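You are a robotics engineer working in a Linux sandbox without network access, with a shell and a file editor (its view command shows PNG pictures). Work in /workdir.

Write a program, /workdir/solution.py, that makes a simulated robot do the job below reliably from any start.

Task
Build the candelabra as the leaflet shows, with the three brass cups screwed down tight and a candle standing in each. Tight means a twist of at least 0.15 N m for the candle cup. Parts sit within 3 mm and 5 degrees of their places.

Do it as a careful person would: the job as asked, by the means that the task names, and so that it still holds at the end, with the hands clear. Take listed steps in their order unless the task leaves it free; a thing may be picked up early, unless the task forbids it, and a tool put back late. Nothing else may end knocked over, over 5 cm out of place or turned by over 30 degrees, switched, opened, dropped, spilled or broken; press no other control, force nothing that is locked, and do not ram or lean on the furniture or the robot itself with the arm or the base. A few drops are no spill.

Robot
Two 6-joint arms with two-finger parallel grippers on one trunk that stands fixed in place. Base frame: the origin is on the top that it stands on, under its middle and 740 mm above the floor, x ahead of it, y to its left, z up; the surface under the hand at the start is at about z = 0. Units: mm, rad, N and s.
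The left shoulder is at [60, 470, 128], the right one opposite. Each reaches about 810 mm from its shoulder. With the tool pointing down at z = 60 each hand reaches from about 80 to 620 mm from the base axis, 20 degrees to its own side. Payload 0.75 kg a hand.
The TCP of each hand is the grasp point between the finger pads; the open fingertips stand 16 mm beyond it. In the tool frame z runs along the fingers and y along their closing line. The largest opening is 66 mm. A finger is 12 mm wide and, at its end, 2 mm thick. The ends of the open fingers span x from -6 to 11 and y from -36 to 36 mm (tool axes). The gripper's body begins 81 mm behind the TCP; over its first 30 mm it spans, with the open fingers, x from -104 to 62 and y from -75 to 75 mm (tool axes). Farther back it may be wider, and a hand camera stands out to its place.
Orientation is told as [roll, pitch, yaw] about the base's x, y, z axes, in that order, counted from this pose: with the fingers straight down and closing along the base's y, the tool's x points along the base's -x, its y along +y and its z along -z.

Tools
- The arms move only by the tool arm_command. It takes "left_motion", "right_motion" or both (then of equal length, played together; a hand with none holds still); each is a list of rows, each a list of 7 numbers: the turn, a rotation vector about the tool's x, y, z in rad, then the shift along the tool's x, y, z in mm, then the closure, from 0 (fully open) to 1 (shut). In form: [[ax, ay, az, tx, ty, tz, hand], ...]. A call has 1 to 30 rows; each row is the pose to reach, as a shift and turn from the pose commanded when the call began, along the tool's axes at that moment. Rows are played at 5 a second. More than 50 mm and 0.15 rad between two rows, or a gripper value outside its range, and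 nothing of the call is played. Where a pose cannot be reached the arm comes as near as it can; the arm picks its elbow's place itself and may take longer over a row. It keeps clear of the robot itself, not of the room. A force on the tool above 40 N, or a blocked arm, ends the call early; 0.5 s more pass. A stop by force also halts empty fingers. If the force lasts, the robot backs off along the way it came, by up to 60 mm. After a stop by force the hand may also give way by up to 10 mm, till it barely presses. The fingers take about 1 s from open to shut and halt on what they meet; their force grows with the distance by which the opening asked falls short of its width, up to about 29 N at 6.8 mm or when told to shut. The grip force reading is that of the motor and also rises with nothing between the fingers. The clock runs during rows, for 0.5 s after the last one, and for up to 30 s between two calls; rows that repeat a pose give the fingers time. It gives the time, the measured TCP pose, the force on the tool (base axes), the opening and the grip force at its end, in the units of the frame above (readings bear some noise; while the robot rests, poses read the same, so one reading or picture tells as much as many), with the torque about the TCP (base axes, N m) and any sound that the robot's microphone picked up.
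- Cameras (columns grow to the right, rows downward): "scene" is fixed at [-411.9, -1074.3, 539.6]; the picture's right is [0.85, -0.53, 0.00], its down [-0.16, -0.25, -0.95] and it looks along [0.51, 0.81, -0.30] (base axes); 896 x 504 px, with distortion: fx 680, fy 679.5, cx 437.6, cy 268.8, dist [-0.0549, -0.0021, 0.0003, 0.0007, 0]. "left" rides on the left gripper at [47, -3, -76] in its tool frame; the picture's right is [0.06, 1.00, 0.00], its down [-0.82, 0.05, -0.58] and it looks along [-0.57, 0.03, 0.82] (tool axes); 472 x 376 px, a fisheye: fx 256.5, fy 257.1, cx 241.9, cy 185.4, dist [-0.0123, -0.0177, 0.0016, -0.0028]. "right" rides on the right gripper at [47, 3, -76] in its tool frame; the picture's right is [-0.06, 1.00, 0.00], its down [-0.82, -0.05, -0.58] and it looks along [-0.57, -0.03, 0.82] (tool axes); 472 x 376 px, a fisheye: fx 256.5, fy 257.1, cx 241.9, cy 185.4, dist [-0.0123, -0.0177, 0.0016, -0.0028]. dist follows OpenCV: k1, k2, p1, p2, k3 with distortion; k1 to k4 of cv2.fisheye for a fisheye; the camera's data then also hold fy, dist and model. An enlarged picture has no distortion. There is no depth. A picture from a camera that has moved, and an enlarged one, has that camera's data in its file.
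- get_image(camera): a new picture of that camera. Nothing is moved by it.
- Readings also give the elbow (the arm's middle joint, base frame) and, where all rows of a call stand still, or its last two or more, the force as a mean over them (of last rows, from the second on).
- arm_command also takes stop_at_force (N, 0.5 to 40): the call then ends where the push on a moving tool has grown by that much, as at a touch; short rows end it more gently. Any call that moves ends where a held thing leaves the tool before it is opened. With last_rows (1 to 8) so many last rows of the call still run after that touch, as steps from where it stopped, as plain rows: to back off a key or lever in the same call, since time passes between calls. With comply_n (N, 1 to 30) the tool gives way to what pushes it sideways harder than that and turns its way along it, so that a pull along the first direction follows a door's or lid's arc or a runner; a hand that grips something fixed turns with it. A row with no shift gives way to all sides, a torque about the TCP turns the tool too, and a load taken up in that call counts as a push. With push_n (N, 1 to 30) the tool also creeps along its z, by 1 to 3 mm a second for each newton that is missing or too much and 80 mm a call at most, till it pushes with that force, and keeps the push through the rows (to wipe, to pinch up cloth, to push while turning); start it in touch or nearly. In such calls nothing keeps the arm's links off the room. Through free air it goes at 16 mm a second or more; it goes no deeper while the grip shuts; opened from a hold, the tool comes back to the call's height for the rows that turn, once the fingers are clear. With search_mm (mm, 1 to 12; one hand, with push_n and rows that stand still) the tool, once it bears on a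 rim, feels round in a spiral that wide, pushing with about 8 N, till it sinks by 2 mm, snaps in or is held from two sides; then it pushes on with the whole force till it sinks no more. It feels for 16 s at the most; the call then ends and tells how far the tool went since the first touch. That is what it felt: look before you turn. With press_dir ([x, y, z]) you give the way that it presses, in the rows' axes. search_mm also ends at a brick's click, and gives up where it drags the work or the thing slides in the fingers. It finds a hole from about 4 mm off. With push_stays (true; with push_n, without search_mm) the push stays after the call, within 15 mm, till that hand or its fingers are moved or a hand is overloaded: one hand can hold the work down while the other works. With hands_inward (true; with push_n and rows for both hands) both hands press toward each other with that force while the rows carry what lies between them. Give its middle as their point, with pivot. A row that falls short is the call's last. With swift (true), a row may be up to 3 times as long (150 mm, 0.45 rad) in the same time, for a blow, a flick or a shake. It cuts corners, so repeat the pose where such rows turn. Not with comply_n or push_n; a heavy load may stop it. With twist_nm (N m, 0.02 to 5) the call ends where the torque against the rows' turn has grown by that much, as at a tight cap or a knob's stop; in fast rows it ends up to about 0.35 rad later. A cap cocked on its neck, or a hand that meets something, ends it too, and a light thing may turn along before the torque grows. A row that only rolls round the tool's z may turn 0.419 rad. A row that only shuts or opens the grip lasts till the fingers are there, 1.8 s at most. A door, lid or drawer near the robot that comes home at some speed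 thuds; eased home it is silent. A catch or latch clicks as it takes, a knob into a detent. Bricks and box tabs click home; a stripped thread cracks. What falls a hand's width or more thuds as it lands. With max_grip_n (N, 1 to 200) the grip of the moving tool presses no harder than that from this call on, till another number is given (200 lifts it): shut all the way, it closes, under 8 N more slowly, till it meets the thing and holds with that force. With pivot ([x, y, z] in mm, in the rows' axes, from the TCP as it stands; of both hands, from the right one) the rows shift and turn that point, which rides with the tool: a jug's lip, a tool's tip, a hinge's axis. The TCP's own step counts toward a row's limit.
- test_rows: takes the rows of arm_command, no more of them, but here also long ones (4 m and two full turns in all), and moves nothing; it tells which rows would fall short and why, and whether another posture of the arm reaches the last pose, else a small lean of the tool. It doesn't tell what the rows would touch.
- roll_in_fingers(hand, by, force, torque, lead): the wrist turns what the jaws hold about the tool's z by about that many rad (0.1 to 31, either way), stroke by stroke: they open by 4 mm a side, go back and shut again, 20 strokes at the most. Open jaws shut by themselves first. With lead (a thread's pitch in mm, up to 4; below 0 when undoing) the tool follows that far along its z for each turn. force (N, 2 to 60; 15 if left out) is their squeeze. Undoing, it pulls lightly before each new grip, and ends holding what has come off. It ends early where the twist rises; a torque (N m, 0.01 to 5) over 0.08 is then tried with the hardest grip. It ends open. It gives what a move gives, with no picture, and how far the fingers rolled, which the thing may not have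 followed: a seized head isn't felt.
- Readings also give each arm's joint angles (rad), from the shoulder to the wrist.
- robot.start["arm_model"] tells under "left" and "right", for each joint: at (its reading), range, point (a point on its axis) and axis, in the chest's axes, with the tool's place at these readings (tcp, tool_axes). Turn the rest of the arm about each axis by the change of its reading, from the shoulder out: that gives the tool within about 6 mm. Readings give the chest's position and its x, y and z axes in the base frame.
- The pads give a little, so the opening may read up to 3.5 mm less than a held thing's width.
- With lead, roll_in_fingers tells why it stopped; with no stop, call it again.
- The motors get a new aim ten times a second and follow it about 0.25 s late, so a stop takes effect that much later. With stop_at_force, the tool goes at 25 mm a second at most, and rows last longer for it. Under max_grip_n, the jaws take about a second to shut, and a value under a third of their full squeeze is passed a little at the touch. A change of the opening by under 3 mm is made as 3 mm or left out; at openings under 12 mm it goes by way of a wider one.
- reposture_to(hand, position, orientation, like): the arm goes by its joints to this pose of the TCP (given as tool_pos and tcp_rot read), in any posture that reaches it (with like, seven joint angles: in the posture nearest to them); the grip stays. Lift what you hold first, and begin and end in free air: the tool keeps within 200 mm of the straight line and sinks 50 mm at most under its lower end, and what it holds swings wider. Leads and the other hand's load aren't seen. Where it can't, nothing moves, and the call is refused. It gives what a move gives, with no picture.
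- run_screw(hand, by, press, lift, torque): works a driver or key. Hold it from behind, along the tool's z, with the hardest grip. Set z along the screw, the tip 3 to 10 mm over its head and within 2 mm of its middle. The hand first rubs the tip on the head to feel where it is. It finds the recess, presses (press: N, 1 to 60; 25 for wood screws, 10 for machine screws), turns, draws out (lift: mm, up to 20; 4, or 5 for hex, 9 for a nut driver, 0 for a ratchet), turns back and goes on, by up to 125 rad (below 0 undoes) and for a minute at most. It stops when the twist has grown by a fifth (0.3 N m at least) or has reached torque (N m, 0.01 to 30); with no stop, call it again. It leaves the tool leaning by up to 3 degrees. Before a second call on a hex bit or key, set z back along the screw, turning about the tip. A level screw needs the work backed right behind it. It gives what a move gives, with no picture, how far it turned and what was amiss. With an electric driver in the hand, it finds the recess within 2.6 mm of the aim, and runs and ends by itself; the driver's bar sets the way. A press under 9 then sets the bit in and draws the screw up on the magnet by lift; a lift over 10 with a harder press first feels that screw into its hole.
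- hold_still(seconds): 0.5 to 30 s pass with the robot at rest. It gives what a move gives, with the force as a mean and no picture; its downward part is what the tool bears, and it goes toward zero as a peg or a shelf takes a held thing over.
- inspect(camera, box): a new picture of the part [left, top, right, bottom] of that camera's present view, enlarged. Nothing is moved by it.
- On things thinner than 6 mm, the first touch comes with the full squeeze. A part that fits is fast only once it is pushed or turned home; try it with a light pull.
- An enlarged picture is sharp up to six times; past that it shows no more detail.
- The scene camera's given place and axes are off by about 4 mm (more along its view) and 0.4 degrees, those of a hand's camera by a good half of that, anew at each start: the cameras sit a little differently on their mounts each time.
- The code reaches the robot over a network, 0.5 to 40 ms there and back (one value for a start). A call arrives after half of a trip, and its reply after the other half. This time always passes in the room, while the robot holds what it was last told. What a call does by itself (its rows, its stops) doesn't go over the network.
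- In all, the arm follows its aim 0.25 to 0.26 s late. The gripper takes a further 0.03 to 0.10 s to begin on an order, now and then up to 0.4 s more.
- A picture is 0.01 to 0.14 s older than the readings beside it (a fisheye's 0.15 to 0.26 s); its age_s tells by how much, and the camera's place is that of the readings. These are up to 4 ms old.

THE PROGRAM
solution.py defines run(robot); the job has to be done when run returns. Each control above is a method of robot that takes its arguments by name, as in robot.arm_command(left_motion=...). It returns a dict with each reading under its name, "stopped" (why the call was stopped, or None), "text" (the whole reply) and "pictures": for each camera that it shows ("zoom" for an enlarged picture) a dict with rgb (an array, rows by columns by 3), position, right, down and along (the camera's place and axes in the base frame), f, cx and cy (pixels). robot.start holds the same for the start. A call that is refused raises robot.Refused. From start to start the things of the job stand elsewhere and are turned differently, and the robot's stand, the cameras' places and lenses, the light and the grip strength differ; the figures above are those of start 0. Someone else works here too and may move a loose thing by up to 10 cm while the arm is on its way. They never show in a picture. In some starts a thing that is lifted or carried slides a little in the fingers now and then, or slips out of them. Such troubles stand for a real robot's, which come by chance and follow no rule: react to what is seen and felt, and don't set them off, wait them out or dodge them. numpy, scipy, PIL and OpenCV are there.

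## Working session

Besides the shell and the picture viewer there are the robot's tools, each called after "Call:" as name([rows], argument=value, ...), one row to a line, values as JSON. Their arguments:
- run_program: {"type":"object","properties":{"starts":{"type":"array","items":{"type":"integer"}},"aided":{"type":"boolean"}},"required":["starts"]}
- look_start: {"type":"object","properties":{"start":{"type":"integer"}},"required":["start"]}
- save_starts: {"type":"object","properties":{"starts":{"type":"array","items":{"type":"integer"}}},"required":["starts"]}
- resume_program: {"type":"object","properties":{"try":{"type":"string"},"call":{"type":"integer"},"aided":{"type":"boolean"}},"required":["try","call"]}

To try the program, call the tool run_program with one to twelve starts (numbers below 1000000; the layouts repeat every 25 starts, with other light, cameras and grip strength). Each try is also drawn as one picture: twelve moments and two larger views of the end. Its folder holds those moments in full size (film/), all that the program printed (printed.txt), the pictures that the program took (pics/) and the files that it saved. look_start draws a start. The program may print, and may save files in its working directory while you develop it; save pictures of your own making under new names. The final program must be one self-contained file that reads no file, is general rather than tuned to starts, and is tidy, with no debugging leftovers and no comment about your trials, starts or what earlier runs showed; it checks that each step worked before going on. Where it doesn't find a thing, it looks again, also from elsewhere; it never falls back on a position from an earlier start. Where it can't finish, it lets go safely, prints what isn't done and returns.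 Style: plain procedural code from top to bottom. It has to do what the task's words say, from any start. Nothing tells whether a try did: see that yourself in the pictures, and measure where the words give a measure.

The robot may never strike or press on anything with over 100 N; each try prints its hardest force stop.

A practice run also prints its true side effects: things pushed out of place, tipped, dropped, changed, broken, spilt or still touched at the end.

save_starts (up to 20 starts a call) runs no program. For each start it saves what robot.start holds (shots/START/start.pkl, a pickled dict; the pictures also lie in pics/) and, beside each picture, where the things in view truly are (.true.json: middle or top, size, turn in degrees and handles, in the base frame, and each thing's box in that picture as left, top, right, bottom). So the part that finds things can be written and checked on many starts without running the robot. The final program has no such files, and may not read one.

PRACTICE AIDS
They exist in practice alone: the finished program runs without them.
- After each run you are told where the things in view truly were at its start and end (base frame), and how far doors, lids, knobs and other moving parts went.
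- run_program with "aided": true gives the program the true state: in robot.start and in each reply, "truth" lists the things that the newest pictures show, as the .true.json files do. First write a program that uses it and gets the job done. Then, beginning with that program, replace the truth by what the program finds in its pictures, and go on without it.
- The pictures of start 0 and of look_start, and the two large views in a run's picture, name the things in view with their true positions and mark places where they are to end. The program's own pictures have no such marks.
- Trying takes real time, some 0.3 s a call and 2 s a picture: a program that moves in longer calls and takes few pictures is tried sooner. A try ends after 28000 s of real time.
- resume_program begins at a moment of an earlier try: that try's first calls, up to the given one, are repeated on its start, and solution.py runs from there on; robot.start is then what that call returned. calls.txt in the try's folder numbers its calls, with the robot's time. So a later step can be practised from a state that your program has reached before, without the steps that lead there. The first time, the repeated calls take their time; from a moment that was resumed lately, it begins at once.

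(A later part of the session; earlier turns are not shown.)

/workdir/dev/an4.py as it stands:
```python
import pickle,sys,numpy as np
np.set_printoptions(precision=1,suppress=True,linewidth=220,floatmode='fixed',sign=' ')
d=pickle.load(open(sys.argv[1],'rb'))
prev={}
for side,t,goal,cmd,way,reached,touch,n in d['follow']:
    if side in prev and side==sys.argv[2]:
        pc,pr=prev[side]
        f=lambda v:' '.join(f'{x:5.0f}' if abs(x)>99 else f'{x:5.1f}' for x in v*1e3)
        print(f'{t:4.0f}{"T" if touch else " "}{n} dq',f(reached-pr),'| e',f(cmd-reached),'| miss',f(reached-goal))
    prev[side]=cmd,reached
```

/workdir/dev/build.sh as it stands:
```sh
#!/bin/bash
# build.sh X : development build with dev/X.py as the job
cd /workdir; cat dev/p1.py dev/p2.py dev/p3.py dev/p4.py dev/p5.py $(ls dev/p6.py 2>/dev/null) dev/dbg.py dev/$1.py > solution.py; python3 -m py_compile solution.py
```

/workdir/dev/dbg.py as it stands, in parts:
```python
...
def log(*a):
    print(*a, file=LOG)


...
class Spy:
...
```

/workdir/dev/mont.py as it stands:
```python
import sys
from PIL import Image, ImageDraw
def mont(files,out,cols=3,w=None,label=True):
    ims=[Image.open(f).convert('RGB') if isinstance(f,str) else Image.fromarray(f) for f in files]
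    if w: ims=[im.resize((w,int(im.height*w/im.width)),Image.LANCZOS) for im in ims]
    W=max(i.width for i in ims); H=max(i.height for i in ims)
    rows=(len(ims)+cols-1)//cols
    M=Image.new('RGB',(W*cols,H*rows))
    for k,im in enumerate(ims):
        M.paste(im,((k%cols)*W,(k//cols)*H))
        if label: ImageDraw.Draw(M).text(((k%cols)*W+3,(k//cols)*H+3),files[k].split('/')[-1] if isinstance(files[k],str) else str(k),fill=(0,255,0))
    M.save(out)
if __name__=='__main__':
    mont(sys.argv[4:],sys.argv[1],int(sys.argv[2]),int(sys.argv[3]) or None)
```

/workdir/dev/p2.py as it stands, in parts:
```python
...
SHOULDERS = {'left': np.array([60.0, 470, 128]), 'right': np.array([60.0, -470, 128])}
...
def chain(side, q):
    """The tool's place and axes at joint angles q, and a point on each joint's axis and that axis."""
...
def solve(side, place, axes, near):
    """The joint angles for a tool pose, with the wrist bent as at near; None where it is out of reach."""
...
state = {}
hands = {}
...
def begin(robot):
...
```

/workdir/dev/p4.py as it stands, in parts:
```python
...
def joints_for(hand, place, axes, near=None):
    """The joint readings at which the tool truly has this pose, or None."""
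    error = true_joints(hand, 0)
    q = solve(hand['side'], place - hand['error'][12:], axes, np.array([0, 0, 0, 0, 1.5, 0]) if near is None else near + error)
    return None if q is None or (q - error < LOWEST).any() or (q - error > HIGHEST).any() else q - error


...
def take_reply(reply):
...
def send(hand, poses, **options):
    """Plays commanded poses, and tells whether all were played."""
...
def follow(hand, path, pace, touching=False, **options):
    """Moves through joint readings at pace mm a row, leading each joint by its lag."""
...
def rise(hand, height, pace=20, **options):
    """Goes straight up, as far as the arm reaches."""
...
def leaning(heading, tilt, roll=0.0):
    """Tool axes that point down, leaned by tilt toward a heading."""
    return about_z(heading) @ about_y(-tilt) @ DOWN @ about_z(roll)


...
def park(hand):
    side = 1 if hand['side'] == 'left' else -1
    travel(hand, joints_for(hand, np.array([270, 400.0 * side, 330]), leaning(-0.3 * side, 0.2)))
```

View /workdir/runs/014_start10/film.png

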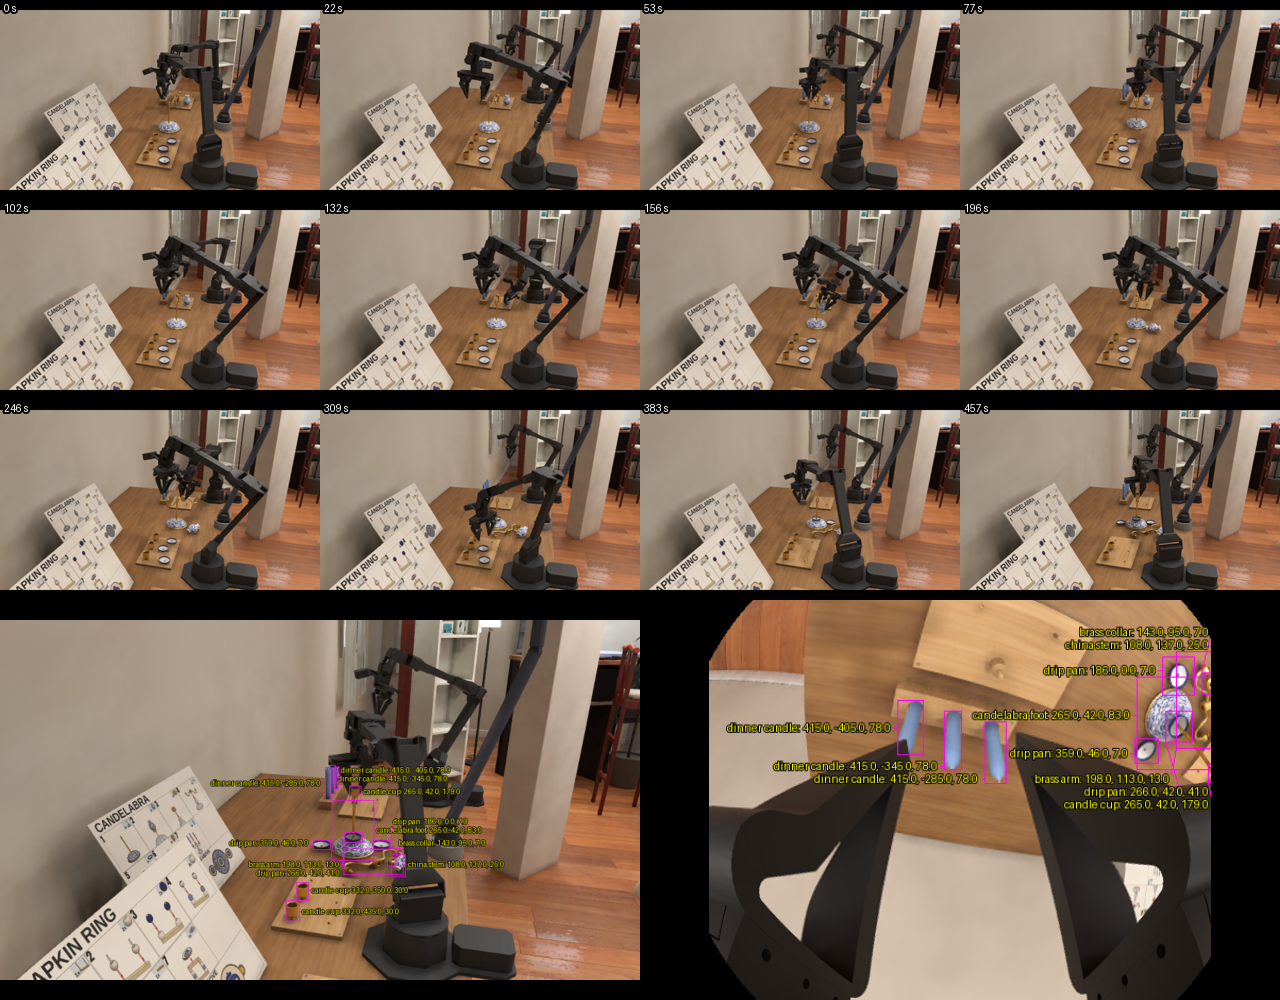

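```bash
cd /workdir/runs/014_start10; python3 ../../dev/mont.py /workdir/dev/a.png 3 472 v057.jpg v058.jpg v064.jpg; head -90 log.txt | cut -c1-150 | grep -v "candle\|pan\|cup"
```

```text
=== s_find: call 1 t 1.1
[11] try foot 0.90 at [272.  85.  -4.]
[11]  see#1 l foot ok q0.87 s1 sh1.0 mv[ 2.4 -0.3  1.1][ 2.3 -1.6 -1.6] d465 err[-27.6 -10.3  -4.5] true[300.0, 95.0, 83.0] tilt0 yaw-95.0
[37]  see#20 l foot ok q0.85 s0 sh1.0 mv[ 0.9 -0.2 -0.4][0.  0.1 0.1] d346 err[-3.6  1.5  0. ] true[300.0, 95.0, 83.0] tilt0 yaw-95.0
[42]  see#21 l foot ok q0.87 s0 sh1.0 mv[-1.1 -0.2  0.3][ 0.1 -0.1 -0.1] d346 err[-3.2  2.1  0. ] true[300.0, 95.0, 83.0] tilt0 yaw-95.0
[46]  see#22 l foot ok q0.90 s0 sh1.0 mv[ 0.3  0.5 -0.6][-0.1 -0.1 -0. ] d351 err[-2.9  1.6  0. ] true[300.0, 95.0, 83.0] tilt0 yaw-95.0
[46] grip foot cost 1.9 11.459155902616466
[53]  see#23 l foot ok q0.83 s1 sh0.9 mv[ 0.7 -0.7 -0.6][ 0. -0. -0.] d258 err[-2.6  1.   0. ] true[300.0, 95.0, 83.0] tilt0 yaw-95.0
[53]    home [  3.8  -3.5 -33.7] [-0.1 -0.3 -0.1]
[55]    home [1.4 0.7 0.3] [-0.1 -0.  -0.2]
[55]  see#24 l foot ok q0.82 s0 sh0.9 mv[ 0.3  0.3 -0. ][-0. -0. -0.] d224 err[-2.6  1.3  0. ] true[300.0, 95.0, 83.0] tilt0 yaw-95.0
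[55]    home [  5.4  -2.7 -26.6] [-0.  -0.1 -0.2]
[57]    home [1.  0.7 0.6] [0.  0.1 0. ]
[58]    home [ 0.1 -0.1  1.8] [ 0.2 -0.  -0. ]
[59]    home [-1.2 -1.5  0.4] [ 0.5 -0.2 -0.1]
[60]    home [-0.7  0.5 -1.8] [-0.4 -0.1  0.2]
[61]    home [-1.8  0.2 -0.1] [-0.1 -0.3  0.2]
[62]  see#25 l foot ok q0.84 s0 sh0.9 mv[ 0.  -0.2 -0.3][-0. -0. -0.] d196 err[-2.6  1.3  0. ] true[300.0, 95.0, 83.0] tilt0 yaw-95.0
[62]    home [-0.   1.4  0.1] [-0.2  0.1  0.4]
[64]    home [-0.3 -0.7  1. ] [0.3 0.1 0.3]
[65] gap 7.6 21.0
[65]  see#26 l foot ok q0.84 s0 sh0.9 mv[ 0.3 -0.3 -0.1][-0.4 -0.  -0. ] d196 err[-2.9  0.9  0.2] true[300.0, 95.0, 83.0] tilt0 yaw-95.0
[65] hold [-1.4 -0.1 -0.6] [ 0.2 -0.7  0.2]
[68]  see#27 l foot ok q0.87 s0 sh0.9 mv[-0.   1.6  1.8][-1.2 -0.  -0. ] d197 err[-3.9  2.8  0.1] true[299.0, 99.0, 104.0] tilt1 yaw-91.0
[68] hold [-4.1  0.   0. ] [ 0.1 -1.9  0.1]
[71]    home [  1.6  -1.8 -12.4] [ 0.1 -0.1  0. ]
[72]    home [ 0.1  1.3 -2.2] [-0.3 -0.2 -0.1]
[77]  see#28 l foot ok q0.83 s0 sh0.9 mv[0.2 0.2 0. ][-0.1 -0.  -0. ] d247 err[-3.3  1.4  0. ] true[266.0, 42.0, 83.0] tilt0 yaw-92.0
[84] try stem 0.66 at [ 210. -246.   12.]
[84]  see#29 r stem ok q0.73 s4 sh1.0 mv[ 2.3 -4.  -0.4][4.3 2.  1.9] d402 err[-35.4   4.2  -0.5] true[245.0, -250.0, 50.0] tilt0 yaw180.0
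[84] try collar 0.61 at [ 282. -260.    9.]
[84]  see#30 r collar NO err[29.8 46.5 -3.5] true[252.0, -307.0, 19.0] tilt0 yaw171.0
[84]  see#31 r collar NO err[29.8 46.5 -3.5] true[252.0, -307.0, 19.0] tilt0 yaw171.0
[84] try collar 0.48 at [ 250. -323.   13.]
[84]  see#32 r collar ok q0.94 s0 sh1.0 mv[-1.6  1.1  0.7][0. 0. 0.] d431 err[ -2.2 -16.5   1. ] true[252.0, -307.0, 19.0] tilt0 yaw171.0
[89]  see#35 r stem ok q0.68 s1 sh1.0 mv[ 4.1 -2.8 -2.4][ 0.3 -0.  -0. ] d378 err[  3.1 -17.7   1.8] true[245.0, -250.0, 50.0] tilt0 yaw180.0
[89]  see#36 r collar ok q0.91 s0 sh1.0 mv[-0.3 -0.1 -0.7][0. 0. 0.] d411 err[  1.5 -11.    1.4] true[252.0, -307.0, 19.0] tilt0 yaw171.0
[89] try arm 0.28 at [ 323. -328.   39.]
[89]  see#39 r arm ok q0.73 s0 sh1.0 mv[-0.3  1.8 -3.2][ 0. -2.  2.] d394 err[  2.9 -17.8  -0.6] true[320.0, -310.0, 42.0] tilt0 yaw-90.0
[96]  see#41 r stem ok q0.64 s1 sh0.8 mv[ 1.6 -1.6 -2.5][0.1 0.  0. ] d235 err[  4.4 -13.7   2. ] true[245.0, -250.0, 50.0] tilt0 yaw180.0
[96]  see#42 r collar ok q0.95 s0 sh1.0 mv[ 0.   0.  -0.2][ 0.1 -0.  -0. ] d268 err[  4.9 -12.2   1.5] true[252.0, -307.0, 19.0] tilt0 yaw171.0
[96]  see#45 r arm ok q0.86 s2 sh1.0 mv[ 0.6  0.  -0.5][ 0.1 -0.  -0.2] d234 err[  7.  -20.7   3. ] true[320.0, -310.0, 42.0] tilt0 yaw-90.0
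[105]  see#47 r stem ok q0.65 s1 sh1.0 mv[-0.2 -3.3 -2.6][0.1 0.1 0. ] d270 err[ 16.7 -20.5   2.3] true[245.0, -250.0, 50.0] tilt0 yaw180.0
[105]  see#48 r collar ok q0.97 s0 sh1.0 mv[-0.1  0.3  0. ][-0. -0. -0.] d279 err[ 12.4 -21.5   3.8] true[252.0, -307.0, 19.0] tilt0 yaw171.0
[105]  see#51 r arm ok q0.87 s1 sh0.9 mv[-0.2  0.1 -0.5][-0.1 -0.1 -0. ] d232 err[  9.7 -25.1   3.6] true[320.0, -310.0, 42.0] tilt0 yaw-90.0
[109]  see#52 r stem ok q0.63 s1 sh0.7 mv[ 0.1 -0.5 -0.6][0.1 0.1 0.1] d273 err[ 13.1 -17.4   3.1] true[245.0, -250.0, 50.0] tilt0 yaw180.0
[109]  see#53 r collar ok q0.97 s1 sh1.0 mv[ 0.1  0.3 -0.7][-0.  0.  0.] d272 err[  9.3 -18.    3.4] true[252.0, -307.0, 19.0] tilt0 yaw171.0
[109]  see#56 r arm ok q0.83 s1 sh0.9 mv[-0.1  0.1 -0.5][-0.1  0.   0.1] d234 err[  8.5 -22.9   3.6] true[320.0, -310.0, 42.0] tilt0 yaw-90.0
[114]  see#57 r foot NO q0.29 s5 sh0.9 mv[-26.8  -9.5 -12.9][ 0.1 -0.1 -0.1] d279 err[-3.3  1.5  0. ] true[266.0, 42.0, 83.0] tilt0 yaw-92.0
[118]  see#58 r foot NO q0.29 s9 sh1.0 mv[-35.5   8.4   9.2][ 0.1 -0.1 -0.1] d294 err[-3.3  1.5  0. ] true[266.0, 42.0, 83.0] tilt0 yaw-92.0
=== s_stack: call 102 t 119.7
```

View /workdir/dev/a.png

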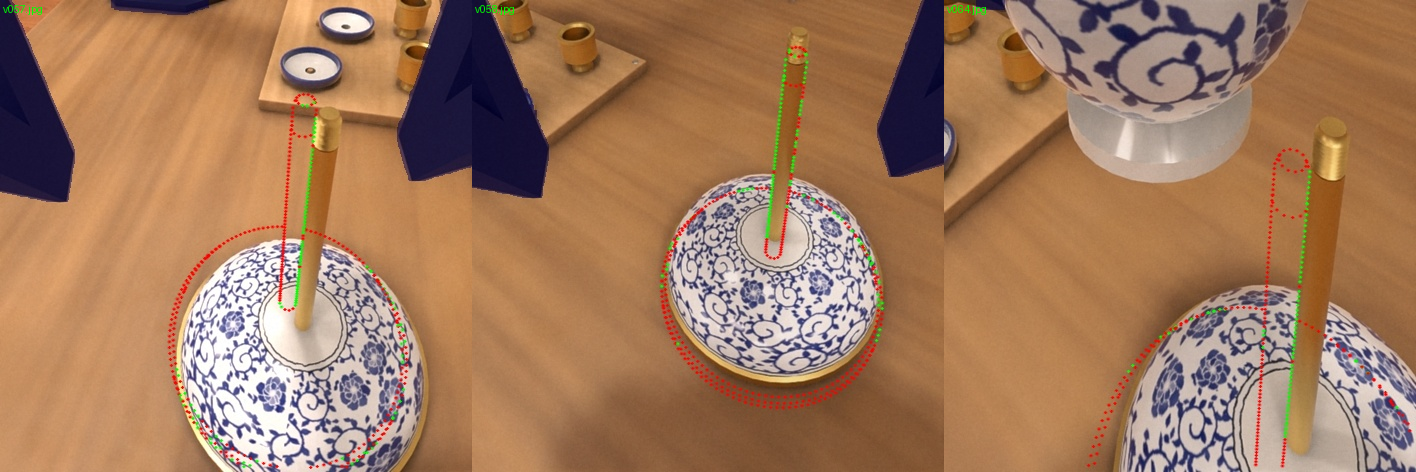

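```bash
cd /workdir; python3 dev/an4.py runs/014_start10/dev.pkl left | sed -n '8,100p'; awk '/=== s_cup/,0' runs/014_start10/log.txt | cut -c1-170 | head -42
```

```text
  53 0 dq  -109  -212   596  59.2  -586 -1732 | e  -3.0 -29.8  -3.4   0.7  -6.7  -6.4 | miss   0.8  -2.0  -3.8   2.5   2.1   3.9
  55 0 dq   0.7  32.7  69.9  -2.6   -99  -2.3 | e   4.4  -5.1  -9.5  -1.8  -1.9  -1.3 | miss  -3.3  -1.0   2.5  -0.5  -2.8   0.2
  57 0 dq   5.0  39.0  40.4  -0.2 -77.5  -2.9 | e   4.3  -7.8  -6.3  -1.0  -5.0   1.5 | miss  -2.1   1.6  -0.6  -1.8   0.4  -2.1
  58 0 dq   1.2   1.1   2.8   3.6  -2.9   1.6 | e   1.0  -7.7  -9.7   6.6  -1.8  -0.1 | miss   1.2   1.1   2.8  -3.3  -3.0   1.6
  59 0 dq   1.4  -1.2  -3.2   6.3   7.1   1.5 | e  -0.5 -34.1 -15.9  -3.1  -2.3  -1.6 | miss   0.7   1.5  -0.9   8.1   4.6   1.0
  60 0 dq   1.0  -3.8  -1.5 -10.3  -5.7  -2.0 | e  -1.4 -28.9 -14.5  -2.1  -2.7   0.4 | miss   1.0  -3.8  -1.5  -0.7  -2.0  -2.0
  61 0 dq  -0.5   3.3   1.3   7.7  -2.9  -3.9 | e  -3.3  -7.2  -5.8  -2.2  -1.1   4.2 | miss   1.1   1.0  -1.1   5.4  -4.0  -4.8
  62 0 dq  -0.6   1.1  -0.9  -9.0   2.6  -0.8 | e  -1.6  -8.3  -6.0  -2.0   5.0   3.3 | miss  -0.6   1.1  -0.9  -0.8  -2.7  -0.8
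  64 0 dq  -0.4  -0.1   1.9   6.5   5.0   0.4 | e  -1.2  -8.2 -10.5   1.9   4.9   0.4 | miss   0.9  -1.0   3.7   1.4  -2.5   2.1
  68 1 dq   0.5  -1.2 -73.4  -2.5   114   3.5 | e  -1.7 -51.7 -32.3  -3.1  -0.6   3.1 | miss   2.9  19.0  15.3   0.8   2.9  -1.8
  71 1 dq  -131    99  -134  13.9  30.0  -125 | e   0.4   1.9 -18.0  -0.1  -6.3   0.4 | miss  -2.6  -8.5   1.0   2.3   8.8  -2.9
  72 1 dq   1.1  12.1  17.1  -1.5 -37.2   2.0 | e   3.6  -5.0  -2.4   3.9  -4.1  -3.6 | miss  -1.4  -1.6  -4.5   0.2  -0.4   1.0
  73T1 dq   1.9   6.2  18.1  -0.4 -22.4  -2.1 | e   1.7  -3.8   6.0   3.9 -15.4  -0.4 | miss   0.5  -2.8 -12.8  -1.0  10.9   1.3
  77 0 dq  -1.2 -57.0 -86.0  -0.4   113   2.6 | e  -7.7 -25.3  -9.3   4.3   6.5  -3.0 | miss   5.5  -9.2  -7.8  -0.4  -4.1   0.7
  81 0 dq   829  -769   327 -64.7   421   363 | e   2.8 -10.3  -0.2   1.3   0.1   0.8 | miss  -0.6  -6.1  -6.3  -4.7   2.2   1.7
 269 0 dq  -502   363   509  -0.8  -661 -22.1 | e  -4.7  -4.2  -5.3   3.4  -4.2  -2.0 | miss   2.5   0.0   0.0  -0.7   0.1  -0.5
 271 0 dq   0.3  63.3  59.4  -2.8  -124  13.0 | e  -3.3  -2.2  -6.8   5.6  -2.1  -7.8 | miss   2.1  -1.9   2.2  -3.7  -2.1  10.3
 274 0 dq  -0.5  66.6  43.4   4.5  -110  -9.5 | e  -1.7  -2.7  -7.4   1.3   0.2  -3.0 | miss   1.4  -1.4   3.5   0.8  -4.3   0.5
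 278 1 dq  -0.1 -71.5 -51.5   3.2   135  -5.8 | e  -1.6 -23.6 -16.5  -1.9  -0.7   4.9 | miss   0.8   1.7   1.8   3.9   3.6  -7.5
 283 1 dq  -363   658 -1466  -1.2   798   821 | e  -1.8  -5.9 -21.2  -1.9   7.9   5.1 | miss  -0.4  -1.3   5.1  -2.5  -4.8  -2.6
 287 1 dq  63.5  -170   327  -3.1  -188  67.7 | e   1.7 -42.3   6.7   1.1 -10.1  -0.5 | miss   0.5   6.7 -13.1  -3.4   6.1   3.0
 289 1 dq   0.2  -5.2   6.2   2.1   7.4   0.2 | e  -0.1 -31.0 -13.0   6.5   6.2   1.1 | miss   2.3  -4.6   6.7  -5.0  -3.2   1.4
 290 1 dq  -0.3  19.6   1.6   7.1   6.0   0.6 | e   0.2  -4.1 -14.6  -5.6  -2.9   0.5 | miss  -0.3  -2.6   1.6   7.1   6.0   0.6
 292 1 dq   0.6   1.9   2.3  -3.5 -12.3   2.0 | e  -0.4  -7.9 -16.8  -2.7  -1.5  -1.5 | miss   2.4   0.1   4.1  -1.7  -2.4   3.0
 293 1 dq  -0.1  -0.8   1.7  -0.1  -2.3  -1.0 | e  -0.4  -7.0 -18.0  -7.8  -3.8  -0.5 | miss  -0.1  -0.8   1.7   3.3  -0.1  -1.0
 294 1 dq   0.5   1.6  -2.2  -1.3   2.2   1.4 | e  -0.8  -8.7 -14.1  -6.4  -6.0  -1.9 | miss   0.5   1.6  -2.2   1.9   3.8   1.4
 294 1 dq  -1.4  -0.1   0.2  -6.4  -0.5  -3.3 | e   0.5  -8.5 -14.3  -1.0  -3.5   1.4 | miss  -1.4  -0.1   0.2  -3.5   1.1  -3.3
 295 1 dq   0.3   0.5  -0.5  10.3  -4.3   0.3 | e   0.3  -9.0 -13.8  -2.3   0.8   1.1 | miss   0.3   0.5  -0.5   3.8  -3.1   0.3
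 296 1 dq  -0.1   1.5  -0.1  -6.9   9.8  -0.2 | e   0.3 -10.5 -13.6  -2.0  -3.1   1.3 | miss  -0.1   1.5  -0.1  -2.5   6.2  -0.2
 297T1 dq   0.1  19.2   2.8   0.7  -4.3  -1.0 | e   0.3  -4.0 -16.3  -4.4   5.6   2.4 | miss   0.1  -2.8   2.8   0.7  -4.3  -1.0
 299T1 dq   0.9  16.9  -1.1   1.3   1.2   1.3 | e  -0.7  -5.0 -15.2  -5.0   4.2   0.6 | miss   2.7  -1.9   3.5   0.5  -1.0   1.9
 302 0 dq  -0.2  21.5  -184  -2.9   162   0.2 | e  -0.5  -7.0 -15.8  -2.0   2.0   0.3 | miss  -0.2   0.1  -0.2  -1.4   1.2  -0.3
 309 0 dq   595  -717  1351   0.1  -683  -850 | e   3.7 -17.1  -4.1  -4.4   8.8   0.7 | miss  -1.5  -2.7  -1.2   1.1  -5.9  -3.2
 312 0 dq   5.7  71.0  61.6  -2.9  -118   9.0 | e  -2.7  -5.9  -2.1   0.5  -7.5  -2.9 | miss   3.8   2.2  -2.4  -2.1   3.4   5.4
 314 0 dq  -8.0  74.6  47.0   2.4  -123  -6.1 | e   1.4  -9.6  -3.4  -1.9  -0.1   4.6 | miss  -3.1   5.9  -0.4   0.8  -4.0  -0.6
 315 0 dq   1.4  -5.5   2.5   0.2   6.0  -0.0 | e   4.0 -20.2  -6.3  -2.1   0.8   2.5 | miss  -1.8   0.4   2.2   1.0   2.1  -0.6
 316 0 dq   0.3  -2.6  -0.9   5.4  -4.4   0.9 | e   1.9 -17.1  -5.5  -0.6  -6.4   1.6 | miss   0.3  -2.6  -0.9   3.4   2.3   0.9
 320 1 dq   4.4 -84.8 -52.0  -1.3   128   1.1 | e  -2.5 -18.8 -18.3   3.0   7.3  -1.4 | miss   3.2  -1.0   3.5  -4.3  -4.4   2.2
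 326 1 dq  -717   768 -1538   4.4   780  -908 | e  -5.4  -3.4 -21.7  -2.0   6.1  -3.8 | miss   3.2  -3.9   5.6  -0.3  -3.0   1.3
 330 1 dq -69.7  -144   291  -1.3  -174 -76.6 | e  -4.2 -40.1   6.0  -0.6 -10.3   2.2 | miss   2.0   3.9 -12.4  -1.4   6.3  -4.7
 332 1 dq  -0.7  -4.7   7.2  -5.9   6.5  -1.2 | e  -1.3 -29.2 -17.5   0.3   8.6   0.3 | miss  -0.9  -7.0  11.2  -2.5  -5.5  -2.8
 333 1 dq   0.9  -0.7  -0.3   3.0   0.2   1.0 | e  -2.2 -28.6 -16.0   5.3 -10.5  -0.7 | miss   0.9  -0.7  -0.3  -1.5   6.6   1.0
 334 1 dq  -0.6  -0.3   0.1   6.5 -11.6   0.1 | e  -1.6 -28.3 -16.1  -2.8   1.5  -0.8 | miss  -0.6  -0.3   0.1   7.0  -5.5   0.1
 335 1 dq  -0.1  -0.0  -0.4  -6.6   0.2   4.6 | e  -1.5 -28.3 -15.7  -1.4   8.2  -5.4 | miss  -0.1  -0.0  -0.4  -0.9  -5.1   4.6
 335 1 dq   0.2  -1.3   1.6  -1.8   5.8  -0.1 | e  -1.7 -27.0 -17.3  -0.2   2.7  -2.4 | miss   0.2  -1.3   1.6  -2.9   0.3  -0.1
 337 1 dq  -0.1  16.3   4.7   1.0   1.4  -0.4 | e  -1.6   1.1 -21.0  -1.2   1.7  -2.0 | miss  -0.1  -8.0   4.7   1.0   1.4  -0.4
 338 1 dq   0.1   2.6  -0.1  -1.1  -0.5   0.1 | e  -1.7  -4.4 -16.1  -0.1   2.2  -2.1 | miss   0.1  -2.4  -0.1  -1.1  -0.5   0.1
 340 1 dq  -0.2   7.7  -0.2   6.8  -1.3  -1.7 | e  -1.5 -14.6 -15.9  -1.1  -7.9  -0.1 | miss  -0.5   4.5   3.1   4.9   4.0  -2.4
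 341 1 dq   0.5   0.1   0.3  -8.4  -5.4   0.4 | e  -2.0 -14.6 -16.2   2.3  -5.9  -0.5 | miss   0.5   0.1   0.3  -4.6   2.0   0.4
 342 1 dq  -0.9  -0.0  -0.5   7.4  -4.7  -2.6 | e  -1.1 -14.6 -15.7  -0.1  -1.4   2.2 | miss  -0.9  -0.0  -0.5   3.9  -2.4  -2.6
 342 1 dq  -0.1  -0.0   0.0  -0.6  -0.9  -0.1 | e  -1.0 -14.6 -15.7  -3.6   7.0   2.2 | miss  -0.1  -0.0   0.0   1.4  -3.9  -0.1
 343 1 dq   0.4   0.1   2.5  -7.4   6.2   0.2 | e  -1.4 -14.7 -18.2   5.1   0.8   2.0 | miss   0.4   0.1   2.5  -6.2   2.4   0.2
 344 1 dq  -0.4   0.2  -2.9   6.1   0.9  -0.4 | e  -1.0 -14.9 -13.3   2.9  -9.8   2.4 | miss  -0.4   0.2  -2.9   0.8   5.9  -0.4
 345T1 dq  -0.3  19.9   1.9   0.7 -13.9  -1.1 | e  -0.7  -6.8 -15.1   2.8  10.1   3.5 | miss  -0.3  -0.1   1.9   0.7 -13.9  -1.1
 347T1 dq  -0.5  18.8   0.2   0.8  -0.2  -0.6 | e  -0.3  -9.9 -15.3   2.0   6.4   4.2 | miss  -1.0   2.9   4.4   1.2  -3.2  -1.7
 350 0 dq   0.1  14.9  -161  -0.7   149   1.4 | e  -0.3  -7.7 -27.9   2.8  13.9   2.7 | miss   0.0   0.7  11.9   0.8 -10.7  -0.6
 359 0 dq  1142  -959  1503  -8.7  -584  1602 | e   0.3  -8.0  -3.5   3.0  -3.8   0.5 | miss   1.9  -7.3  -1.8  -1.1  -0.2   2.0
 361 0 dq  -6.6  78.0  72.5   5.4  -138 -12.5 | e   6.0  -2.1  -3.6  -3.0  -7.6  11.6 | miss  -4.2  -0.8  -1.0   4.5   3.6 -10.7
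 364 0 dq   7.0  83.1  53.4  -7.1  -136  19.4 | e  -1.4  -3.3  -3.6  -1.6  -6.1  -6.3 | miss   3.6   0.4  -0.1  -2.2   2.1   8.8
 368 1 dq  -9.2 -95.2 -60.1   4.5   154 -18.1 | e   5.0 -16.3 -19.7  -4.0   8.1  10.0 | miss  -2.8   1.0   4.9   0.2  -5.1  -7.8
 374 1 dq  -718  1032 -1821   2.2   791 -1098 | e   0.4  -0.6 -35.4  -1.9  13.0  -1.6 | miss  -2.6  -6.9  19.3  -0.9 -10.0   4.1
 377 1 dq -41.7  -212   401  -2.3  -217 -45.5 | e   0.4 -40.3   4.0   0.4 -10.7  -4.3 | miss  -2.6   3.7 -10.6  -2.6   6.5   1.8
 380 1 dq  -0.9  -2.5   2.5   7.0   3.9  -0.9 | e  -0.5 -32.8 -11.2   6.1   7.1  -2.1 | miss  -0.2  -3.8   4.7  -2.8  -4.2   0.5
 381 1 dq  -0.3  20.2   4.7   4.2   3.8  -2.1 | e  -0.3  -4.8 -15.9  -0.9  -0.9  -0.0 | miss  -0.3  -2.2   4.7   4.2   3.8  -2.1
 383 1 dq   0.3   4.3  -0.2  -1.0  -2.4   0.4 | e  -0.6 -10.7 -15.7   0.1  -9.8  -0.5 | miss   0.6   1.7   2.2  -1.2   5.7   0.1
 384 1 dq  -0.0   3.4  -5.1   0.1  -0.5  -0.0 | e  -0.6 -14.1 -10.6  -0.0 -11.7  -0.5 | miss  -0.0   3.4  -5.1   0.2   7.7  -0.0
 385T1 dq   0.1  19.3   1.0  -1.0 -18.4   1.1 | e  -0.7  -6.5 -11.5   1.0  14.5  -1.6 | miss   0.1  -0.5   1.0  -1.0 -18.4   1.1
 387T1 dq  -0.7  16.8   1.1   0.8  -1.4  -2.4 | e   0.1  -7.9 -12.5   0.2   6.1   0.8 | miss   0.2   0.8   4.0  -0.3  -3.1  -1.0
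 390 0 dq   0.6   5.9  -151   0.0   133   0.1 | e  -0.5  -0.9 -33.8   0.2  20.3   0.7 | miss   1.1  -6.2  17.5   0.9 -17.3  -1.3
 400 0 dq   297  -464   992 -14.1  -542  2259 | e   2.1  -9.6   2.6  -2.2  -5.1   1.1 | miss   0.1   4.9  -7.4  -2.4   1.7   1.3
 402 0 dq  -0.2  44.4  64.9   3.6  -113  -1.3 | e   1.5  -1.9  -5.1   0.1  -2.2   0.7 | miss   0.1  -2.8   0.8   0.8  -1.2  -0.5
 405 0 dq   0.3  57.9  41.3   2.6 -96.4  -5.8 | e   1.7  -7.6  -4.1  -2.3   0.9   5.4 | miss   0.5   2.9   0.4   2.6  -4.3  -5.6
 409 1 dq  -4.6 -62.7 -40.4   4.0   102 -10.0 | e   2.5 -24.9 -20.1  -6.3   9.2   6.8 | miss  -0.3   0.0   5.8   2.1  -5.6  -5.0
 417 1 dq  -449   387 -1090  -7.3   706 -2799 | e   1.1  -6.4 -15.7   2.3  -0.0   0.2 | miss  -3.3  -0.4  -0.3   1.4   3.2  -2.7
 420 1 dq -25.3 -67.9   161  -2.3  -123 -19.8 | e  -1.8 -39.4   4.2  -2.9 -11.1  -7.9 | miss  -0.4   4.2 -10.4   0.7   7.3   5.4
 422 1 dq   0.2  15.4  17.0  -6.5 -14.6  -0.6 | e  -2.2  -2.2 -20.0   4.2   9.7  -1.6 | miss   0.4  -4.5  13.8  -6.2 -13.5  -0.9
 424 1 dq  -1.2   1.0  -0.6   7.2   0.4  -0.7 | e  -1.0  -6.4 -15.6   3.9   8.2  -0.9 | miss  -0.9  -1.4   3.2  -0.1  -5.0  -1.0
 425 1 dq   0.0  -0.0   0.7   0.0  -0.7   0.0 | e  -1.0  -6.7 -16.3   5.7   3.9  -0.9 | miss   0.0  -0.0   0.7  -2.0  -2.3   0.0
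 425 1 dq   0.0  -0.0   0.2   4.0   1.2   0.3 | e  -1.0  -6.7 -16.3   1.7   2.0  -1.2 | miss   0.0  -0.0   0.2   2.1  -0.3   0.3
 426T1 dq   0.5   5.6   3.8  -0.4   0.9   0.8 | e  -1.4  -0.9 -19.9   3.5   1.1  -2.1 | miss   0.5  -5.8   3.8  -0.4   0.9   0.8
=== s_cup: call 338 t 392.6
[390] grip cup cost 2.8 0.0
[400]  see#158 l cup ok q0.54 s1 sh1.0 mv[ 0.8 -0.7  0.8][0.1 0.  0. ] d155 err[-2.4  1.1  0.7] true[332.0, 265.0, 30.0] tilt0 yaw180.0
[400]    home [  0.    1.9 -33. ] [-0.1  0.  -0. ]
[402]    home [-0.2 -0.  -0.7] [-0.1 -0.2  0. ]
[402]  see#159 l cup ok q0.54 s0 sh1.0 mv[-0.2 -0.2  0.1][ 0.1 -0.  -0. ] d125 err[-2.1  1.2 -0.2] true[332.0, 265.0, 30.0] tilt0 yaw180.0
[402]    home [  0.4   0.7 -29.2] [-0.1 -0.2 -0. ]
[405]    home [-0.7 -0.2  1.1] [ 0.1 -0.1  0.3]
[405]  see#160 l cup ok q0.52 s0 sh1.0 mv[ 0.1 -0.2  0.3][ 0.1 -0.  -0. ] d98 err[-2.1  1.2 -0.3] true[332.0, 265.0, 30.0] tilt0 yaw180.0
[405]    home [0.1 0.3 0.6] [ 0.  -0.3  0.3]
[407] gap 28.1 21.0
[407]  see#161 l cup ok q0.54 s1 sh1.0 mv[-0.1 -0.8 -0.2][0.  0.1 0.1] d97 err[-2.7  0.4 -0.4] true[332.0, 265.0, 30.0] tilt0 yaw-180.0
[407] hold [ 0.1 -0.1 -1.7] [-0.1 -0.1  0.4]
[409]  see#162 l cup ok q0.55 s0 sh1.0 mv[ 0. -0. -0.][0.1 0.  0. ] d97 err[-2.4  1.1 -1.2] true[331.0, 265.0, 63.0] tilt0 yaw-180.0
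[409] hold [ 0.2 -0.1 -1.7] [-0.1 -0.   0.4]
[417]  see#163 l foot ok q0.91 s0 sh1.0 mv[-0.4  0.3 -0.1][-0.1 -0.1 -0.1] d284 err[-3.1  1.2  0. ] true[266.0, 42.0, 83.0] tilt0 yaw-92.0
[417]  see#164 l arm NO q0.10 s0 sh0.7 mv[-0.1  0.1  0.1][ 0.1  2.8 -3.9] d164 err[ 64.9 -69.8 112. ] true[198.0, 113.0, 13.0] tilt90 yaw49.0
[417]  see#165 l foot ok q0.92 s0 sh0.6 mv[ 0.1 -0.  -0.2][-0. -0. -0.] d141 err[-3.1  1.1  0. ] true[266.0, 42.0, 83.0] tilt0 yaw-92.0
[417]  see#166 l cup ok q0.55 s0 sh1.0 mv[-0.  0.  0.][-0.1  0.   0. ] d97 err[-2.8  1.5 -0.3] true[280.0, 41.0, 214.0] tilt0 yaw-45.0
[420]   offset [-0.3  0.5 14.3] [-0.7  1.3] [7.5, -15.0, 4.2]
[420]  see#167 l foot ok q0.90 s0 sh0.7 mv[ 0.3 -0.1  0.1][0. 0. 0.] d131 err[-3.3  1.2  0. ] true[266.0, 42.0, 83.0] tilt0 yaw-92.0
[420]  see#168 l cup ok q0.55 s0 sh1.0 mv[-0.  0.  0.][-0. -0. -0.] d97 err[-3.1  1.5 -0.9] true[265.0, 43.0, 199.0] tilt1 yaw-45.0
[420]   offset [-0.6  0.6 14.1] [-0.7  1.3] [7.5, -15.0, 4.2]
[420]   offset [-0.6  0.6 14.1] [-0.7  1.3] [7.5, -15.0, 4.2]
[420]   offset [-0.6  0.6 14.1] [-0.7  1.3] [7.5, -15.0, 4.2]
[422]   offset [-1.3 -0.8  2. ] [0.1 0.6] [-1.9, 5.0, -1.9]
[422]  see#169 l foot ok q0.93 s0 sh0.6 mv[-0.1  0.   0. ][-0. -0. -0.] d120 err[-3.3  1.3  0. ] true[266.0, 42.0, 83.0] tilt0 yaw-92.0
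[422]  see#170 l cup ok q0.55 s0 sh1.0 mv[-0. -0. -0.][-0.  0.  0.] d97 err[-3.5  1.7 -0. ] true[265.0, 41.0, 186.0] tilt0 yaw-45.0
[422]   offset [-1.2 -0.9  2. ] [0.1 0.5] [-1.9, 5.0, -1.9]
[424]   offset [-0.3 -0.4  1.7] [-0.3  0.4] [-0.5, 2.7, 0.9]
[425]   offset [-0.3 -0.4  1.5] [-0.3  0.4] [1.4, -0.3, 0.7]
[425]   offset [0.4 0.3 1.4] [-0.5  0.2] [-0.9, 2.0, -0.1]
[425]   offset [0.4 0.3 1.4] [-0.5  0.2] [-0.9, 2.0, -0.1]
[426]   offset [ 0.2  1.1 -2.4] [-0.2 -0.3] [1.5, -2.5, 6.1]
[426]  see#171 l foot ok q0.93 s0 sh0.6 mv[-0.   0.   0.1][-0. -0. -0.] d116 err[-3.3  1.3  0. ] true[266.0, 42.0, 83.0] tilt0 yaw-92.0
[426]  see#172 l cup ok q0.55 s1 sh1.0 mv[ 0.2  0.1 -1.1][-0.2 -0.1 -0.1] d96 err[-3.2  2.  -0.4] true[266.0, 42.0, 182.0] tilt0 yaw-45.0
[426]   offset [-0.3  0.8 -1.6] [-0.4 -0.3] [1.5, -2.5, 6.1]
=== s_roll: call 369 t 428.3
left offsets [-28.2   3.1  -3.5  65.8   8.  -25.3] [-0.1  0.1 -1.6] cam [-0.9 -2.1  0.5]
right offsets [-36.6   3.8  -3.5 -98.6  10.8 -56.9] [ 0.   0.  -0.5] cam [-3.9  1.2  3.3]
foot [262.8  43.2   0. ] [-0.  0.]
pan [262.8  43.4 153. ] [-0.  0.]
```

```bash
cd /workdir; cat > dev/x3.py <<'E'


def run(robot):
    begin(Spy(robot))
    hand = hands['right']
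    rise(hand, 110)
    park(hand)
    base = SHOULDERS['right'] * [1, 1, 0]
    q = joints_for(hand, base + [475 * np.cos(-1.0), 475 * np.sin(-1.0), 200], leaning(-1.0, 0, 0))
    follow(hand, [q], 30)
    cmd = solve('right', *hand['aim'], hand['joints'])
    f = lambda v: ' '.join(f'{x:5.1f}' for x in v * 1e3)
    ref = hand['joints'].copy(); c0 = cmd.copy()
    def step(j, d, rows=1, hold=False):
        cmd[j] += d * 1e-3
        send(hand, [chain('right', cmd)[:2]] * rows)
        s = f"j{j} {d:4.0f} r{rows} cmd {(cmd - c0)[j] * 1e3:5.0f} | {f(hand['joints'] - ref)}"
        if hold:
            b = hand['joints'].copy()
            take_reply(state['robot'].hold_still(seconds=1.0))
            s += ' | hold ' + f(hand['joints'] - b)
        log(s)
    for j in (4, 3):
        for d in [3] * 8 + [-3] * 12 + [3] * 6:
            step(j, d, 1, True)
        for d in [8, 8, -8, -8, -8, -8, 8, 8]:
            step(j, d, 3, True)
    for d in [4] * 6 + [-4] * 10 + [4] * 8:
        step(2, d, 1, True)
    for d in [6] * 6 + [-6] * 10 + [6] * 8:
        step(1, d, 1, True)
E
bash dev/build.sh x3
```

```text
(no output)
```

Call:
run_program(starts=[10], aided=true)

```text
start 10: the program ran to its end; ended at 280 s after 236 calls; force stops 0; side effects: none; picture: runs/015_start10/film.png
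truly, at the start (base frame, mm): candelabra foot middle [300.0, 95.0, 83.0], turned -95.0 degrees; china stem middle [245.0, -250.0, 50.0], turned 180.0 degrees; brass collar middle [252.0, -307.0, 19.0], turned 171.0 degrees; brass arm middle [320.0, -310.0, 42.0], turned -90.0 degrees; drip pan middle [248.0, 435.0, 19.0], turned 180.0 degrees; dinner candle middle [415.0, -285.0, 78.0], turned 180.0 degrees; drip pan middle [275.0, 343.0, 19.0], turned -178.0 degrees; dinner candle middle [415.0, -345.0, 78.0], turned 180.0 degrees; drip pan middle [248.0, 265.0, 19.0], turned 180.0 degrees; dinner candle middle [415.0, -405.0, 78.0], turned 180.0 degrees; candle cup middle [332.0, 435.0, 30.0], turned 180.0 degrees; candle cup middle [332.0, 350.0, 30.0], turned 180.0 degrees; candle cup middle [332.0, 265.0, 30.0], turned 180.0 degrees; leaflet middle [647.0, 382.0, 133.0], turned -90.0 degrees
truly, at the end (base frame, mm): candelabra foot middle [300.0, 95.0, 83.0], turned -95.0 degrees; china stem middle [245.0, -250.0, 50.0], turned 180.0 degrees; brass arm middle [320.0, -310.0, 42.0], turned -90.0 degrees; drip pan middle [248.0, 435.0, 19.0], turned 180.0 degrees; dinner candle middle [415.0, -285.0, 78.0], turned 180.0 degrees; drip pan middle [275.0, 343.0, 19.0], turned -178.0 degrees; dinner candle middle [415.0, -345.0, 78.0], turned 180.0 degrees; drip pan middle [248.0, 265.0, 19.0], turned 180.0 degrees; dinner candle middle [415.0, -405.0, 78.0], turned 180.0 degrees; candle cup middle [332.0, 435.0, 30.0], turned 180.0 degrees; candle cup middle [332.0, 350.0, 30.0], turned 180.0 degrees; candle cup middle [332.0, 265.0, 30.0], turned 180.0 degrees; leaflet middle [647.0, 382.0, 133.0], turned -90.0 degrees
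```

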